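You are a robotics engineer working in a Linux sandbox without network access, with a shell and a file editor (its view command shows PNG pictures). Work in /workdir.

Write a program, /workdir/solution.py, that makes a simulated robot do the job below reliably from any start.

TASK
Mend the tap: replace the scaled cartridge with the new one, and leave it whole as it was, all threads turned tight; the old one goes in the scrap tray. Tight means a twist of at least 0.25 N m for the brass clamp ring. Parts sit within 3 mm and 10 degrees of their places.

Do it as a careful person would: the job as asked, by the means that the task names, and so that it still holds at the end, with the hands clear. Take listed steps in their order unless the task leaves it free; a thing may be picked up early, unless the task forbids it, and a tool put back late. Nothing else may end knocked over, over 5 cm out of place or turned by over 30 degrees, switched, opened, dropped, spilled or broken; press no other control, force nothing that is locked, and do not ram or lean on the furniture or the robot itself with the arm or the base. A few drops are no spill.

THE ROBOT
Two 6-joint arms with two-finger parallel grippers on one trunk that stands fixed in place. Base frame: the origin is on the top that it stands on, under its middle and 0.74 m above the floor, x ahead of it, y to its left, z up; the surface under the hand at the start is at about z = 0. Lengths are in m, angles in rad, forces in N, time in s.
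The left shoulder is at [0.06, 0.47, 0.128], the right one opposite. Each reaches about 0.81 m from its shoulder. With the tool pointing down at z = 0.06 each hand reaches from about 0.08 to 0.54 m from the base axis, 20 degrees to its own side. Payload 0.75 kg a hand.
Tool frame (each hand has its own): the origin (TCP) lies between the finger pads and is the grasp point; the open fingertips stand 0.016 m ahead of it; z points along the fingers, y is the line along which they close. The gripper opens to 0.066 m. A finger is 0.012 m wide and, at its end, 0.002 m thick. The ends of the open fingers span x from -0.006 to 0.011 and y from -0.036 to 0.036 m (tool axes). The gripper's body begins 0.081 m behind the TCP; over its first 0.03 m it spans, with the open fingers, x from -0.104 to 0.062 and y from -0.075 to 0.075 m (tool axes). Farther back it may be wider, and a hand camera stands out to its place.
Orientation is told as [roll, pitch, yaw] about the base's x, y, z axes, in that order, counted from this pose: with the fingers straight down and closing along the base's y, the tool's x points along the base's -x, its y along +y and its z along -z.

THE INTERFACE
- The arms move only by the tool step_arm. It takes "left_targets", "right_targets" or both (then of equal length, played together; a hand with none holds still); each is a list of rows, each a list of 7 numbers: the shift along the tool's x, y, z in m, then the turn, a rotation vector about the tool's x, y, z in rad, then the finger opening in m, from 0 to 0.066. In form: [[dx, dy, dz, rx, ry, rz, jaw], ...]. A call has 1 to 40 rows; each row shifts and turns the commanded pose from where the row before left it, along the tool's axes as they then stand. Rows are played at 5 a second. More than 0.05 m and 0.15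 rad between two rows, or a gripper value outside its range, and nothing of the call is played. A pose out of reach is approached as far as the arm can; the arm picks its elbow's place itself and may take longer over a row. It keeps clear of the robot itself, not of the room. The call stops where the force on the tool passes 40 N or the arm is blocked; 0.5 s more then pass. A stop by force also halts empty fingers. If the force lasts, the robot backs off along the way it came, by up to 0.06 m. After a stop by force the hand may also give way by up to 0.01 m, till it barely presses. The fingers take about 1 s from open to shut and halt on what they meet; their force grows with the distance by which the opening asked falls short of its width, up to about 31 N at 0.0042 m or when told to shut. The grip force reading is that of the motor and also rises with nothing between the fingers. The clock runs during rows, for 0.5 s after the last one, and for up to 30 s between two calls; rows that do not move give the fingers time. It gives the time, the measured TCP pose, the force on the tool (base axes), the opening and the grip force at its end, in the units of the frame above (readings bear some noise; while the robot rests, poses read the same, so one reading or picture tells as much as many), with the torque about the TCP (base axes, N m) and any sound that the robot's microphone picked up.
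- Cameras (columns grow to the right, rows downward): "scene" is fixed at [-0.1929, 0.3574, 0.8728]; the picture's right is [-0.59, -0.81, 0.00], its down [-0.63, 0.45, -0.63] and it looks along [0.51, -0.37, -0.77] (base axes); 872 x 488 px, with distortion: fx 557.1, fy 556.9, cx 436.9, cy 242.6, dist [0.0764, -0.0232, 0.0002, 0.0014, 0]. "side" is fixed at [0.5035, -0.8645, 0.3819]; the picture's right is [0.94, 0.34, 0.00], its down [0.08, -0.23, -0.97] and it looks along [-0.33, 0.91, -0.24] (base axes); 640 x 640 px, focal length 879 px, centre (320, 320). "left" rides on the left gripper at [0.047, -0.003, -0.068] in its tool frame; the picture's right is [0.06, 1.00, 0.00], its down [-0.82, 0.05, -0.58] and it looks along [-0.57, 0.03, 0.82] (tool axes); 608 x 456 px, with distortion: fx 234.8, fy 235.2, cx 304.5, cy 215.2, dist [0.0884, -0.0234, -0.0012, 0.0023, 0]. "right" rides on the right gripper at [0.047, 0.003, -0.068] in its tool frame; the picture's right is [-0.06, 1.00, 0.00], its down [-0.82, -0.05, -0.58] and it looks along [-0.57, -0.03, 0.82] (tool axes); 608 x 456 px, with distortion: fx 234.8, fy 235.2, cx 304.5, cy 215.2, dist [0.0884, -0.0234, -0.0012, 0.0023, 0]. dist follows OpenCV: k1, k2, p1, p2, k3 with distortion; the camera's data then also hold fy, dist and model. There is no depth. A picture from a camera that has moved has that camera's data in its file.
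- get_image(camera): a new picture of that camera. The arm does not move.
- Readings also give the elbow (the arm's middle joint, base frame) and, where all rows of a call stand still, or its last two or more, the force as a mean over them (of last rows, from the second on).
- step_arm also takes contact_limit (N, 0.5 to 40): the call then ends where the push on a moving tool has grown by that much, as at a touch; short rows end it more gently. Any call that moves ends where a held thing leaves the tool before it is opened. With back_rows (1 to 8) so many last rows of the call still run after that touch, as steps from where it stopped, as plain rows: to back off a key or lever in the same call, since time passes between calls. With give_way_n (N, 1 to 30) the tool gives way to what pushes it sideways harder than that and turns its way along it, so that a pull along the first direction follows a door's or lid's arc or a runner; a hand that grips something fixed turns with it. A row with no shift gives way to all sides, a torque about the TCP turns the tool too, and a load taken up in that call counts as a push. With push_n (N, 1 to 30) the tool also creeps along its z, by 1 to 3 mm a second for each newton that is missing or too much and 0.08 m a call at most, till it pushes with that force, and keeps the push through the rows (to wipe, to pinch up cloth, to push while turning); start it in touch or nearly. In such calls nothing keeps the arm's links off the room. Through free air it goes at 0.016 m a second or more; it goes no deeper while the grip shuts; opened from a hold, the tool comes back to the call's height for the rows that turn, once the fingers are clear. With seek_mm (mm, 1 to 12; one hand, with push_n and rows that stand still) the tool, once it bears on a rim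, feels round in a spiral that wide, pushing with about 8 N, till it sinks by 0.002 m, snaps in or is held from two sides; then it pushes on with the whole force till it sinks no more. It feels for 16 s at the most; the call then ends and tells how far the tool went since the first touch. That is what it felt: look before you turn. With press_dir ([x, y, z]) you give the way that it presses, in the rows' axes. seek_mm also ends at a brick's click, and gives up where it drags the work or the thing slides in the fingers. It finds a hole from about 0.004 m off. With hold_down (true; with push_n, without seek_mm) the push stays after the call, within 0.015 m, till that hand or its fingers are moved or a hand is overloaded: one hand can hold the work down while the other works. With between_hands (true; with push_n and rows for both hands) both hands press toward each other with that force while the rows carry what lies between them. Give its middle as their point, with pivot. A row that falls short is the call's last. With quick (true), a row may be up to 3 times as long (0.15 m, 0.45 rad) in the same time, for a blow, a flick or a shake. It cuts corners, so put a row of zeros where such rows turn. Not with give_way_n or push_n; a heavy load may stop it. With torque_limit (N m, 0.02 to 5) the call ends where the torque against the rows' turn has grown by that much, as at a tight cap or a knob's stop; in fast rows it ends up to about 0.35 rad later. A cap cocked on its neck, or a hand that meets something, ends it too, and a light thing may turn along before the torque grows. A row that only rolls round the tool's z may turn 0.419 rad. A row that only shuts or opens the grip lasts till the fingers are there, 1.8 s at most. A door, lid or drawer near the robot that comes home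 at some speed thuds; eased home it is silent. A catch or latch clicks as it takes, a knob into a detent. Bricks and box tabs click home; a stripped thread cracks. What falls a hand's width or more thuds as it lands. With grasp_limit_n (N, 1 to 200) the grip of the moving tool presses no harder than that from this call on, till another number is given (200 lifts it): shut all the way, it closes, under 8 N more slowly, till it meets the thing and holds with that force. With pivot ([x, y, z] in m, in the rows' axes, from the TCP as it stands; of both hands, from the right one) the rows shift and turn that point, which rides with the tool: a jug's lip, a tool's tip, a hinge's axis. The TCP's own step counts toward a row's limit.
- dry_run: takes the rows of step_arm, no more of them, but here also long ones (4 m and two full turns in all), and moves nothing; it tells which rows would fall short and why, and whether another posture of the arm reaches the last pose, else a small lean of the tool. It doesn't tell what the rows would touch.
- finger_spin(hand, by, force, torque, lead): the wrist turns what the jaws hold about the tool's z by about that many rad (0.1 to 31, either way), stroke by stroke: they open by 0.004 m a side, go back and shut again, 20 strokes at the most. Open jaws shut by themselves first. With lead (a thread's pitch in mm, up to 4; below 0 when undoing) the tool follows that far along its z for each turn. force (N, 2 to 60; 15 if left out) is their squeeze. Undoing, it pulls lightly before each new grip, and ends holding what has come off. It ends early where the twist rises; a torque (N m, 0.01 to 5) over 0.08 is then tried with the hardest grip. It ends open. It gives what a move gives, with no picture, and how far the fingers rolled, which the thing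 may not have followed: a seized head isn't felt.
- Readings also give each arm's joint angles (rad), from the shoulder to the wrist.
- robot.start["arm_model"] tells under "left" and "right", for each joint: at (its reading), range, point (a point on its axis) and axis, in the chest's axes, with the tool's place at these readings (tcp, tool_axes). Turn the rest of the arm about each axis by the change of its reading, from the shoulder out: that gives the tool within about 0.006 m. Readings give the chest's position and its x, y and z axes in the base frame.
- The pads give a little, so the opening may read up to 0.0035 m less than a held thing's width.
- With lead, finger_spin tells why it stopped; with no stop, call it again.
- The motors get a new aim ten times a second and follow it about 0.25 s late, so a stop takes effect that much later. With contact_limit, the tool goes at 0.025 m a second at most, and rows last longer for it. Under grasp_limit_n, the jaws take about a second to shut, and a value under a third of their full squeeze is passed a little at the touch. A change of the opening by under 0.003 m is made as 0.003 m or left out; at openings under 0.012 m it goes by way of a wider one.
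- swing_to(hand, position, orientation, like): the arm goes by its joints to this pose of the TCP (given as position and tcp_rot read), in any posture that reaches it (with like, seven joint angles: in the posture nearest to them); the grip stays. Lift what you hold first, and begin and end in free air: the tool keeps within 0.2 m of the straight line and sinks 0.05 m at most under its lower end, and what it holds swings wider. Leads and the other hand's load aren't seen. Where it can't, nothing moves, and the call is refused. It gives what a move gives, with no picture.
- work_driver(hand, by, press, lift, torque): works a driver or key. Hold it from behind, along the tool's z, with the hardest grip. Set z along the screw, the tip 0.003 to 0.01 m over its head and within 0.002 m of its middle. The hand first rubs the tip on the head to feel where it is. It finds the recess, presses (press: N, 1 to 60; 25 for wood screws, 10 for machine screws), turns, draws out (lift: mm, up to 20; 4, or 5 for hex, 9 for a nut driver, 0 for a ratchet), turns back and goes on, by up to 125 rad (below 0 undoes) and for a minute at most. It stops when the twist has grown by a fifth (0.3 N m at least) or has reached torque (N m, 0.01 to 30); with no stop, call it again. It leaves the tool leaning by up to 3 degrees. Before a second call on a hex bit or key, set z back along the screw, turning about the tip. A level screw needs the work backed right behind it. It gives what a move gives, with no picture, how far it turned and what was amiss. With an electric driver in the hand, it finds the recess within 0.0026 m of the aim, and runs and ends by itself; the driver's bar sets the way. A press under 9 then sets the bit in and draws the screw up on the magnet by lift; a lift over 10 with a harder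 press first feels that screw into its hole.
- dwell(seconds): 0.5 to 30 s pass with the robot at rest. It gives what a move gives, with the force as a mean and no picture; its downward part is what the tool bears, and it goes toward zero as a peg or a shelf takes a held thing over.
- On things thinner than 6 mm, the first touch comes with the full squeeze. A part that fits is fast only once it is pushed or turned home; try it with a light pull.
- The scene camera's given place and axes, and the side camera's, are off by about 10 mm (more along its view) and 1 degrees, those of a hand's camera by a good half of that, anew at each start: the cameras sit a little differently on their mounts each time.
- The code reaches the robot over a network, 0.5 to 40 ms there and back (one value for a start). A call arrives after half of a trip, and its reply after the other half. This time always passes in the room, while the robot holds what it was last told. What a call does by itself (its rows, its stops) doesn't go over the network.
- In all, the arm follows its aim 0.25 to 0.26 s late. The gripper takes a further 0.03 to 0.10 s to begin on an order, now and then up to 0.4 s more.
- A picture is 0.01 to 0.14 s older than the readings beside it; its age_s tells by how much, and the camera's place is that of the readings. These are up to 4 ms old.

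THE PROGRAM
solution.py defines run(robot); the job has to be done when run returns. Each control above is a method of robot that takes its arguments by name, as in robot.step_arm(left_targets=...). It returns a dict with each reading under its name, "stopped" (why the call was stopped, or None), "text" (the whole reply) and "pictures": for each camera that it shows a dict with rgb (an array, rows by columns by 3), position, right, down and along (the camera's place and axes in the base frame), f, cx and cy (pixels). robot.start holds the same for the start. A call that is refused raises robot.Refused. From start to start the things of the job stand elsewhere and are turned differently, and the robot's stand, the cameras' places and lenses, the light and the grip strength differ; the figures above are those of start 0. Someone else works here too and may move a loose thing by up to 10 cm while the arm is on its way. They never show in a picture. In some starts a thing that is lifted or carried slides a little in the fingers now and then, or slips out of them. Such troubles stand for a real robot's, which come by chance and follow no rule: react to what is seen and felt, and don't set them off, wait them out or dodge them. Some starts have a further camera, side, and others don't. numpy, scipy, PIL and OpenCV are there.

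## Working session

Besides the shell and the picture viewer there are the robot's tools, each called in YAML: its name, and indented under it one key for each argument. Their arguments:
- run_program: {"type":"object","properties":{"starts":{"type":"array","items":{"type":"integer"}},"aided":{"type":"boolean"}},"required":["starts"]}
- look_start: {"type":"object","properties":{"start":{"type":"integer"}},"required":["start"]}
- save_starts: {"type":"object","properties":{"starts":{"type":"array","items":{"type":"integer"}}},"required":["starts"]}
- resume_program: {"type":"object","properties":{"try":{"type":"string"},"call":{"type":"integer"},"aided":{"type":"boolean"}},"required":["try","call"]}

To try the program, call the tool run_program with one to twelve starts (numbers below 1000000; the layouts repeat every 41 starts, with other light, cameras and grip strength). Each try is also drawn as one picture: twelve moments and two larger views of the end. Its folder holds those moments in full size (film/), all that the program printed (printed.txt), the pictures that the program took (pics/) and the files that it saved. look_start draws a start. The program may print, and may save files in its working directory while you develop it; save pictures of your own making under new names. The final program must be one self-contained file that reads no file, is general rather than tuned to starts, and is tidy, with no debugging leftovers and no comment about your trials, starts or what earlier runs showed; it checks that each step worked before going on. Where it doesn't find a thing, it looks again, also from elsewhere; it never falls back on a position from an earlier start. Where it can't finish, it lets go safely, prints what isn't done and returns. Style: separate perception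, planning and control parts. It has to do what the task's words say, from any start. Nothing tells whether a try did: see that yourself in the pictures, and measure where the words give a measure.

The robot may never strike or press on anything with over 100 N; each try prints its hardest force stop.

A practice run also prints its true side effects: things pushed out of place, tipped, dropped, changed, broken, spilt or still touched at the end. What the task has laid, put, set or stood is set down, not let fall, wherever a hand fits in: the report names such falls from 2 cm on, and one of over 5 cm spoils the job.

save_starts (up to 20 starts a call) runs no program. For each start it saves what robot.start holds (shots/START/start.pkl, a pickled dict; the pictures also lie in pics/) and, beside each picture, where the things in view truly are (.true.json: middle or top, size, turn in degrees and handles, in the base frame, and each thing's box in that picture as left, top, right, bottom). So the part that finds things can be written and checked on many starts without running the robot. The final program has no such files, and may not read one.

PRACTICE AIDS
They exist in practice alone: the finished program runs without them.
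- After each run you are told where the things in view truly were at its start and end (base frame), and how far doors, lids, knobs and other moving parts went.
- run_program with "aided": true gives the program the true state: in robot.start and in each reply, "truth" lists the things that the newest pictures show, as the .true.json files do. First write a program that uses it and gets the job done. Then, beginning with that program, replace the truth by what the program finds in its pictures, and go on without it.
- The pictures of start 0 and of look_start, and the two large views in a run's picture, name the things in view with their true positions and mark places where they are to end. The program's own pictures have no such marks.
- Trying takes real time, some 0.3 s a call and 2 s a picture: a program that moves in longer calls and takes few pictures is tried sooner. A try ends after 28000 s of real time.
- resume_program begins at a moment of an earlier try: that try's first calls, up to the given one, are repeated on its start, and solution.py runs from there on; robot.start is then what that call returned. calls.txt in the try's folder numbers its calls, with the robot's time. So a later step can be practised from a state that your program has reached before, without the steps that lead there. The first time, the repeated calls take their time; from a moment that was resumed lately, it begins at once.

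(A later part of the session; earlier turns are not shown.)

```bash
cd /workdir && ls && wc -l src/* && cat src/1* src/2*
```

```text
bench
cal
dev
pics
runs
shots
solution.py
src
start0
t_leaf.py
t_list.py
t_list2.py
   214 src/1_geometry.py
   304 src/2_shapes.py
   593 src/3_perception.py
   302 src/4_planning.py
   741 src/5_control.py
    40 src/6_task.py
  2194 total
"""Mend a mixer tap: swap its scaled cartridge for the new one and put it together again.

The file has five parts: geometry, the shapes of the things, perception, planning and control.
The job at the end strings them together. Poses are 4 x 4 matrices in the base frame.
"""
from collections import namedtuple
from contextlib import suppress
from copy import copy
from functools import cache
from itertools import product

import cv2
import numpy as np
from scipy.spatial import ConvexHull, KDTree
from scipy.spatial.transform import Rotation

MM = 0.001
DEG = np.pi / 180
X, Y, Z = np.eye(3)


class Trouble(Exception):
    """A step did not come off."""


class NoWay(Trouble):
    """No motion can be planned that does what is wanted."""


# ---------------------------------------------------------------------------------------------
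# Geometry
# ---------------------------------------------------------------------------------------------

def rotation(vector):
    return cv2.Rodrigues(np.asarray(vector, float))[0]


def rotation_vector(matrix):
    return Rotation.from_matrix(matrix).as_rotvec()


def frame(position=(0, 0, 0), axes=np.eye(3)):
    pose = np.eye(4)
    pose[:3, :3], pose[:3, 3] = axes, position
    return pose


def frame_of_axes(position, axes):
    """The pose with these roughly orthogonal x, y and z axes."""
    u, _, v = np.linalg.svd(np.transpose(axes))
    return frame(position, u @ v)


def inverse(pose):
    return frame(-pose[:3, :3].T @ pose[:3, 3], pose[:3, :3].T)


def transform(pose, points):
    return points @ pose[:3, :3].T + pose[:3, 3]


def motion(twist):
    """The pose for a shift and a rotation vector, given as six numbers."""
    return frame(twist[:3], rotation(twist[3:]))


def twist_of(pose):
    return np.r_[pose[:3, 3], rotation_vector(pose[:3, :3])]


def turn(vector, point=(0, 0, 0)):
    """The rotation about an axis through a point."""
    axes = rotation(vector)
    return frame(point - axes @ point, axes)


def raised(pose, height):
    return frame(height * Z) @ pose


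def between(start, end, share):
    swing = rotation_vector(start[:3, :3].T @ end[:3, :3])
    return frame(start[:3, 3] + share * (end[:3, 3] - start[:3, 3]),
                 start[:3, :3] @ rotation(share * swing))


def upright(position, yaw=0.0):
    return frame(position, rotation(yaw * Z))


def yaw_of(pose):
    return np.arctan2(pose[1, 0] - pose[0, 1], pose[0, 0] + pose[1, 1])


def lean_of(pose):
    """The angle between the pose's z axis and straight up."""
    return np.arccos(np.clip(pose[2, 2], -1, 1))


def wrapped(angle):
    return (angle + np.pi) % (2 * np.pi) - np.pi


def dot(first, second):
    return np.einsum('...i,...i', first, second)


def norm(vectors):
    return np.sqrt(dot(vectors, vectors))


def unit(vectors):
    return vectors / np.maximum(norm(vectors), 1e-12)[..., None]


def jacobian(function, size):
    """The value of a function at zero and its derivative there."""
    value = function(np.zeros(size))
    return value, np.stack([(function(step) - value) / 1e-6 for step in np.eye(size) * 1e-6], -1)


# The table as a grid of cells.
CELL = 4 * MM
CORNER = np.array([-0.2, -0.8])
GRID = np.dstack(np.meshgrid(CORNER[0] + CELL * np.arange(250), CORNER[1] + CELL * np.arange(400), 0, indexing='ij')).squeeze()


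def cells_of(points):
    return tuple(np.clip(np.int32((points[..., axis] - CORNER[axis]) / CELL + 0.5), 0, GRID.shape[axis] - 1)
                 for axis in (0, 1))


def widened(grid, distance):
    size = 2 * round(distance / CELL) + 1
    return cv2.dilate(np.float32(grid), cv2.getStructuringElement(cv2.MORPH_ELLIPSE, (size, size)))


def footprint(points):
    """The cells under the hull of some points."""
    cells = np.zeros(GRID.shape[:2], np.uint8)
    return cv2.fillConvexPoly(cells, cv2.convexHull(np.column_stack(cells_of(points)[::-1])), 1) > 0


def depth_in(region):
    """For each cell, how far it lies inside the region."""
    return CELL * cv2.distanceTransform(np.uint8(region), cv2.DIST_L2, 5)


HAND_DOWN = frame(axes=np.diag([-1.0, 1.0, -1.0]))


class Kinematics:
    """A waist, two links in a vertical plane and a wrist whose three axes meet."""

    def __init__(self, model, chest):
        self.used = [i for i, axis in enumerate(model['axis']) if norm(axis) > 0.5]
        self.points = transform(chest, np.array(model['point'])[self.used])
        self.axes = unit(np.array(model['axis'])[self.used] @ chest[:3, :3].T)
        self.limits = np.array(model['range'])[self.used]
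        self.tool = chest @ frame_of_axes(model['tcp'], model['tool_axes'])
        self.rest = np.array(model['at'])[self.used]
        straight = np.r_[self.rest[:3], 0, 0, 0]
        self.tool, self.points, self.axes = self.chain(straight)
        self.rest = straight
        self.shoulder = self.points[1]
        self.wrist_in_tool = transform(inverse(self.tool), self.points[4])
        self.links = norm(self.points[[2, 4]] - self.points[[1, 2]])
        across = unit(np.cross(Z, self.points[4] - self.shoulder))
        self.senses = np.sign([self.axes[0] @ Z, -self.axes[1] @ across, -self.axes[2] @ across])
        self.rest_angles = self._arm_angles(self.points[4])
        self.wrist_frame = frame_of_axes(
            (0, 0, 0), [self.axes[3], self.axes[4], np.cross(self.axes[3], self.axes[4])])[:3, :3]
        self.roll_sense = np.sign(self.axes[3] @ self.axes[5])

    def chain(self, joints):
        """The tool's pose, and a point and the direction of each joint's axis."""
        pose, points, axes = np.eye(4), [], []
        for point, axis, angle in zip(self.points, self.axes, joints - self.rest):
            points.append(transform(pose, point))
            axes.append(pose[:3, :3] @ axis)
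            pose = pose @ turn(axis * angle, point)
        return pose @ self.tool, np.array(points), np.array(axes)

    def forward(self, joints):
        return self.chain(joints)[0]

    def levers(self, joints):
        """How the tool's position changes with each joint, one row a joint."""
        pose, points, axes = self.chain(joints)
        return np.cross(axes, pose[:3, 3] - points)

    def _arm_angles(self, wrist):
        offset = wrist - self.shoulder
        upper, fore = self.links
        span = min(norm(offset), upper + fore)
        at_shoulder = np.arccos(np.clip((upper**2 + span**2 - fore**2) / (2 * upper * span), -1, 1))
        at_elbow = np.arccos(np.clip((upper**2 + fore**2 - span**2) / (2 * upper * fore), -1, 1))
        rise = np.arctan2(offset[2], norm(offset[:2]))
        return self.senses * [np.arctan2(offset[1], offset[0]), rise + at_shoulder, at_elbow]

    def inverse(self, pose):
        """Joint angles for the pose with the elbow up; beyond reach, the elbow is straight."""
        arm = self.rest[:3] + self._arm_angles(transform(pose, self.wrist_in_tool)) - self.rest_angles
        arm[0] = wrapped(arm[0])
        carried = np.eye(3)
        for axis, angle in zip(self.axes, arm - self.rest[:3]):
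            carried = carried @ rotation(axis * angle)
        m = self.wrist_frame.T @ carried.T @ pose[:3, :3] @ self.tool[:3, :3].T @ self.wrist_frame
        return np.r_[arm, np.arctan2(m[1, 0], -m[2, 0]), np.arccos(np.clip(m[0, 0], -1, 1)),
                     self.roll_sense * np.arctan2(m[0, 1], m[0, 2])]

    def like(self, pose, joints):
        """The joint angles for the pose that are closest to the given ones, even past a half turn."""
        return joints + wrapped(self.inverse(pose) - joints)


# ---------------------------------------------------------------------------------------------
# Shapes: each thing is a few convex solids whose edges can be looked for in a picture
# ---------------------------------------------------------------------------------------------

# How a solid's colour differs from its surroundings, in red, green and blue.
ANY = np.zeros(3)
DARK = -np.ones(3) / np.sqrt(3)
BLUE = np.array([-1.0, 0.0, 1.0]) / np.sqrt(2)
BRASS = np.array([1.0, 1.0, -2.0]) / np.sqrt(6)
RED = np.array([2.0, -1.0, -1.0]) / np.sqrt(6)

# How far a thing may be from where it is believed to be.
CLOSE, NEARBY, FAR, ANYWHERE = 0.02, 0.14, 0.3, 2.0


class Outline(namedtuple('Outline', 'points normals tints depths')):
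    """Points on edges, each with the way out of its solid and that solid's tint and depth."""

    def only(self, chosen):
        return Outline(*(field[chosen] for field in self))


class Solid:
    """A convex solid. One that is not traced only hides what lies behind it."""

    def __init__(self, vertices, tint=ANY, creases=False, traced=True):
        self.vertices, self.tint, self.creases, self.traced = np.array(vertices, float), tint, creases, traced
        hull = ConvexHull(self.vertices)
        self.triangles = self.vertices[hull.simplices]
        self.planes = np.unique(hull.equations.round(7), axis=0)
        face, corner = np.nonzero(hull.neighbors > np.arange(len(hull.neighbors))[:, None])
        faces = hull.equations[np.c_[face, hull.neighbors[face, corner]]]
        ends = self.triangles[face[:, None], (corner[:, None] + [1, 2]) % 3]
        bend = dot(faces[:, 0, :3], faces[:, 1, :3])
        real = bend < 1 - 1e-7
        self.faces, self.ends, self.sharp = faces[real], ends[real], creases & (bend[real] < 0.92)
        self.depth = np.sort(np.ptp(self.vertices, axis=0))[1] / 2

    def outline(self, eye):
        """Evenly spread points on the silhouette and the creases, as seen from the eye."""
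        facing = self.faces[..., :3] @ eye + self.faces[..., 3] > 0
        rim = facing[:, 0] != facing[:, 1]
        edges = np.flatnonzero(rim | (facing[:, 0] & self.sharp))
        rays = unit(self.ends[edges] - eye)
        run = np.r_[0, np.cumsum(norm(rays[:, 0] - rays[:, 1]))]
        count = int(np.clip(run[-1] / 0.02, 10, 130))
        place = np.interp((np.arange(count) + 0.5) / count * run[-1], run, np.arange(len(run)))
        edge = edges[place.astype(int)]
        start, step = self.ends[edge, 0], self.ends[edge, 1] - self.ends[edge, 0]
        points = start + step * (place % 1)[:, None]
        normals = unit(np.cross(step, points - eye))
        normals *= np.sign(np.sum(normals * (points - self.vertices.mean(0)), 1))[:, None]
        return Outline(points, normals, np.outer(rim[edge], self.tint), np.full(count, self.depth))

    def hides(self, points, eye):
        near = points + 1.5 * MM * unit(eye - points)
        here = near @ self.planes[:, :3].T + self.planes[:, 3] - 0.3 * MM
        there = self.planes[:, :3] @ eye + self.planes[:, 3] - 0.3 * MM
        crossing = here / np.where(here == there, 1e-9, here - there)
        enter = np.where(here > 0, np.where(there > 0, 2, crossing), 0).max(1)
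        leave = np.where((here <= 0) & (there > 0), crossing, 1).min(1)
        return enter < leave


def outline_of(shape, eye):
    """The edge points of a list of solids that the eye can see."""
    pieces = {index: solid.outline(eye) for index, solid in enumerate(shape) if solid.traced}
    owners = np.repeat(list(pieces), [len(piece.points) for piece in pieces.values()])
    outline = Outline(*map(np.concatenate, zip(*pieces.values())))
    hidden = np.any([solid.hides(outline.points, eye) & (owners != index) for index, solid in enumerate(shape)], 0)
    return outline.only(~hidden)


def turned(profile, centre=(0, 0), **style):
    """A solid of revolution; the profile lists radius and height in mm."""
    angles = np.arange(40) * np.pi / 20
    return Solid([(MM * (centre[0] + r * np.cos(a)), MM * (centre[1] + r * np.sin(a)), MM * z)
                  for r, z in profile for a in angles], **style)


def disc(radius, height, **style):
    return turned([(radius, height - 0.1), (radius, height)], **style)


def block(xs, ys, zs, **style):
    """A box; the bounds are in mm."""
    return Solid(MM * np.array(list(product(xs, ys, zs))), **style)


def placed(shape, pose, traced=True):
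    return [Solid(transform(pose, solid.vertices), solid.tint, solid.creases, solid.traced and traced)
            for solid in shape]


def skin_of(shape, spacing=6 * MM):
    """Points all over the surface of a list of solids."""
    points = []
    for triangle in np.vstack([solid.triangles for solid in shape]):
        count = int(norm(triangle - triangle[[1, 2, 0]]).max() / spacing) + 1
        a, b = np.triu_indices(count + 1)
        points.append(np.c_[a, b - a, count - b] / count @ triangle)
    points = np.vstack(points)
    spread = np.unique(np.round(points / spacing), axis=0, return_index=True)[1]
    return np.vstack([points[spread], *(solid.vertices for solid in shape)])


class Thing:
    """A thing that lies flat on the table, and where it is believed to be.

    Its first solid is its main body. Its doubt is how far off it may be; 0 once seen from close by.
    """
    leeway = (10, 10, 1), (0.3, 0.3, 15)          # how far it may be from a rough guess, in mm and degrees

    def __init__(self, name, shape, tint, bulk=None, most_turn=180):
        self.name, self.shape, self.tint, self.bulk, self.most_turn = name, shape, tint, bulk or shape, most_turn
        self.skin = skin_of(self.bulk)
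        self.middle = (shape[0].vertices.min(0) + shape[0].vertices.max(0)) / 2
        self.radius, self.heart = shape[0].vertices[:, 1].max(), (self.skin.min(0) + self.skin.max(0)) / 2
        self.pose, self.doubt = None, ANYWHERE

    @property
    def centre(self):
        return transform(self.pose, self.middle)

    def attitudes(self):
        """The ways in which it may be turned, in rough steps."""
        yaw = 0 if self.pose is None else yaw_of(self.pose)
        return [turn((yaw + step * DEG) * Z) for step in range(-self.most_turn, self.most_turn + 1, 30)]

    def resting(self, attitude):
        """The pose at which it lies on the table in this attitude, with its main body over the origin."""
        return frame(-np.r_[transform(attitude, self.middle)[:2], transform(attitude, self.skin)[:, 2].min()]) @ attitude


class Part(Thing):
    """A part of the tap, with a round body; its frame lies in the middle of its underside.

    Given in mm are its seat's height, how far above that it starts to slide on and is well on,
    and the heights at which the fingers pinch it on the table and on the tap. The forces, in N,
    are what it should take to slide it on and to pull it off. The tilts, in degrees, are those
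    in which it can be laid down; the first is best. Its sites are other places to pinch it.
    """
    leeway = (8, 8, 5), (10, 10, 12)

    def __init__(self, name, shape, tint, seat, slide, holds, forces, tilts, sites):
        super().__init__(name, shape, tint)
        self.seat, self.sites, self.is_long = frame(seat * MM * Z), sites, norm(self.heart[:2]) > self.radius
        self.entry, self.well_on = np.multiply(slide, MM)
        self.table_hold, self.tap_hold = np.multiply(holds, MM)
        self.drag, self.pull = forces
        self.rests = [self.resting(turn(np.multiply(tilt, DEG))) for tilt in tilts]

    def attitudes(self):
        if self.is_long:
            return [turn(yaw * DEG * Z) @ frame(axes=rest[:3, :3]) for rest in self.rests for yaw in range(0, 360, 9)]
        return [turn(rotation(heading * DEG * Z) @ X * tilt * DEG)
                for tilt, step in zip(range(0, 181, 30), (360, 60, 36, 30, 36, 60, 360)) for heading in range(0, 360, step)]

    def fall(self):
        """Takes the part to have landed somewhere round the place below it."""
        self.pose, self.doubt = upright(self.centre * [1, 1, 0], yaw_of(self.pose)) @ self.rests[0], NEARBY


Site = namedtuple('Site', 'pose width')           # a place to pinch; the fingers close along its y axis


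def flats(centre, axis, widths):
    """The sites across a four-sided bar that runs along the y or z axis, given in mm."""
    return [Site(frame(np.multiply(centre, MM)) @ turn(quarter * np.pi / 2 * axis) @ turn(np.pi / 2 * Z), widths[quarter % 2] * MM)
            for quarter in range(4)]


def end_faces(solid):
    """The sites from end to end of a round solid, close to its wall."""
    radius, _, height = solid.vertices.max(0)
    return [Site(turn(azimuth * DEG * Z) @ frame((radius - 10 * MM, 0, height / 2)) @ turn(side * np.pi / 2 * X), height)
            for azimuth in range(0, 360, 30) for side in (-1, 1)]


# The tap's frame lies on the table under its axis; the slot is at +x and the spout at -y.
PLATE = block((-80, 80), (-75, 75), (4, 12), tint=DARK)
TAP_BODY = [turned([(30.5, 12), (30.5, 98)], traced=False), block((-20, 20), (-118, 0), (38, 73), traced=False)]
NECK = [turned([(22.5, 98), (22.5, 110)], creases=True), disc(18, 110.1)]

DOTS = [disc(2.5, 24.5, centre=(-6, 0), tint=RED), disc(2.5, 24.5, centre=(6, 0), tint=BLUE)]
DOT_SPACING = 12 * MM
LEVER = [turned([(21, 0), (21, 20), (18.3, 23.1)], creases=True), *DOTS,
         block((-4.75, 4.75), (-4.75, 4.75), (0, 0.1), tint=DARK),
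         Solid(MM * np.array([(side * x, y, z) for x, z in ((8.5, 15), (10.5, 17), (10.5, 22.5), (8.5, 24.5))
                              for side in (-1, 1) for y in (-100, -19)]))]
DOME = [turned([(28.8, 0)] + [(16.8 + 12 * np.cos(a), 28 + 10 * np.sin(a)) for a in np.arange(0, 91, 15) * DEG]),
        disc(28.8, 29), disc(14.4, 38.1), disc(26, 0)]
RING = [turned([(25, 0), (25, 24)], creases=True), disc(11.7, 24.1), disc(21, 0)]
BOARD = [block((-60, 60), (-60, 60), (0, 8), tint=BRASS)]
TRAY = [block((-75, 75), (-60, 60), (0, 35), tint=RED)]
TRAY_FLOOR = 4 * MM
TRAY_SHELL = [block((-75, 75), (-60, 60), (0, 4)),
              *(block((side * 71, side * 75), (-60, 60), (0, 35)) for side in (-1, 1)),
              *(block((-75, 75), (side * 56, side * 60), (0, 35)) for side in (-1, 1))]


def cartridge(tint):
    """Body, collar, square stem and the lug that goes into the tap's slot."""
    return [turned([(17.5, 0), (17.5, 37.8)], tint=tint, creases=True),
            turned([(11.5, 37.8), (11.5, 49)], creases=True),
            block((-4.25, 4.25), (-4.25, 4.25), (49, 67.8), tint=BRASS, creases=True),
            block((17, 20.5), (-4, 4), (19, 36), tint=tint, creases=True)]


DOTS_ON_TAP = 162.5 * MM * Z
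WHOLE_TAP = [PLATE, *TAP_BODY, turned([(30, 98), (30, 136)], traced=False),
             turned([(22, 136), (22, 162)], traced=False),
             block((-15, 15), (-102, 0), (151, 162), traced=False), *placed(DOTS, frame(138 * MM * Z))]

# One finger's silhouette in the tool frame, counted from its gripping face: a point far up the
# back, the two corners of the tip, and a point far up the face.
FINGER = MM * np.array([[15.6, 17.3, -19.6], [8.9, 0.2, 16.1], [-1.0, -0.2, 14.9], [-25.1, 6.6, -49.8]])
OPEN = 66 * MM
PINCH = MM * np.array([2, 0, 8])                  # where the pads hold best
TIPS = MM * np.array([2, 0, 16])


@cache
def hand_skin(opening):
    """Points on the fingers, the gripper's body, the camera and the wrist, in the tool frame."""
    fingers = [Solid(MM * np.array([(x, side * (opening / MM / 2 + y), z)
                                    for xs, ys, z in (((-4, 10), (0, 3), 16), ((-15, 17), (0, 18), -20),
                                                      ((-30, 28), (0, 32), -55), ((-30, 28), (0, 32), -81))
                                    for x in xs for y in ys])) for side in (-1, 1)]
    body = Solid(MM * np.array([(x, side * y, z) for x, y in ((-104, 30), (-40, 75), (40, 75), (62, 30))
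                                for side in (-1, 1) for z in (-81, -140)]))
    camera, wrist = block((35, 62), (-22, 22), (-81, -62)), block((-40, 40), (-40, 40), (-240, -140))
    return np.vstack([skin_of(fingers, 7 * MM), skin_of([body, camera, wrist], 14 * MM)])


class Bench:
    """The things of the job and what is known of them."""

    def __init__(self):
        self.tap = Thing('tap', [PLATE, *TAP_BODY, *NECK], DARK, most_turn=30)
        self.tray = Thing('scrap tray', TRAY, RED, bulk=TRAY_SHELL)
        self.board = Thing('board', BOARD, BRASS)
        standing, lying, inverted = (0, 0, 0), (90, 0, 0), (180, 0, 0)
        handle = [site for y in (-35, -50, -70, -90) for site in flats((0, y, 19.5), Y, (21, 9))]
        stem = flats((0, 0, 59), Z, (8.5, 8.5))
        self.lever = Part('lever', LEVER, ANY, 138, (14, 7), (12, 12), (8, 24),
                          [(10.5, 0, 0), (0, 90, 0), (0, -90, 0), inverted], handle + end_faces(LEVER[0]))
        self.dome = Part('dome', DOME, ANY, 98, (27, 7), (16, 16), (8, 24), [standing, lying, inverted], end_faces(DOME[0]))
        self.ring = Part('clamp ring', RING, BRASS, 101, (12, 7), (13, 13), (8, 12), [standing, lying, inverted], end_faces(RING[0]))
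        self.old, self.new = (Part(name, cartridge(tint), tint, 84, (26, 18), (22, 37), (12, 28), [standing, lying], stem)
                              for name, tint in (('scaled cartridge', ANY), ('new cartridge', BLUE)))
        self.parts = [self.new, self.old, self.ring, self.dome, self.lever]
        self.things = [self.tap, self.tray, self.board, *self.parts]
        self.riders = []                          # the parts that sit squarely on the tap
        self.clear = np.zeros(GRID.shape[:2], bool)   # the cells of the table that hold nothing unknown
        self.shoulders = []
        self.snags = []                           # the tool's poses at which a grip went wrong

    def seat(self, part):
        return self.tap.pose @ part.seat

    def height_of(self, part):
        """How far the part is above its seat."""
        return (part.pose - self.seat(part))[2, 3]

    def is_on_tap(self, part):
        """Whether the part stands squarely on the tap's axis, slid on at least a little."""
        offset = inverse(self.seat(part)) @ part.pose
        return norm(offset[:2, 3]) < 6 * MM and -6 * MM < offset[2, 3] < part.entry - 2 * MM and lean_of(offset) < 8 * DEG

    def is_in_tray(self, part):
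        return np.all(np.abs(transform(inverse(self.tray.pose), part.centre)) < TRAY[0].vertices.max(0))

    def put_on_tap(self, part):
        """Counts the part among the riders; once it is well on, it can only sit squarely."""
        if self.height_of(part) < part.well_on:
            part.pose = self.seat(part) @ upright(max(self.height_of(part), 0) * Z, yaw_of(inverse(self.tap.pose) @ part.pose))
        self.riders.append(part)

    def put_whole_tap(self, pose):
        self.tap.pose, self.tap.doubt = pose, 0
        self.riders = [self.old, self.ring, self.dome, self.lever]
        for part in self.riders:
            part.pose, part.doubt = self.seat(part), 0

    def move(self, thing, pose):
        for part in self.riders if thing is self.tap else []:
            part.pose = pose @ inverse(thing.pose) @ part.pose
        thing.pose = pose

    def floor(self):
        """For each cell, the height at which a part would lie there."""
        heights = np.zeros(GRID.shape[:2])
        for thing, solid in ((self.board, BOARD[0]), (self.tray, TRAY_SHELL[0]), (self.tap, PLATE)):
            if thing.pose is not None:
                heights[footprint(transform(thing.pose, solid.vertices))] = solid.vertices[:, 2].max()
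        return heights

    def tap_shape(self):
        """The tap with the parts on it."""
        return self.tap.shape + [solid for part in self.riders
                                 for solid in placed(part.shape, inverse(self.tap.pose) @ part.pose)]
```

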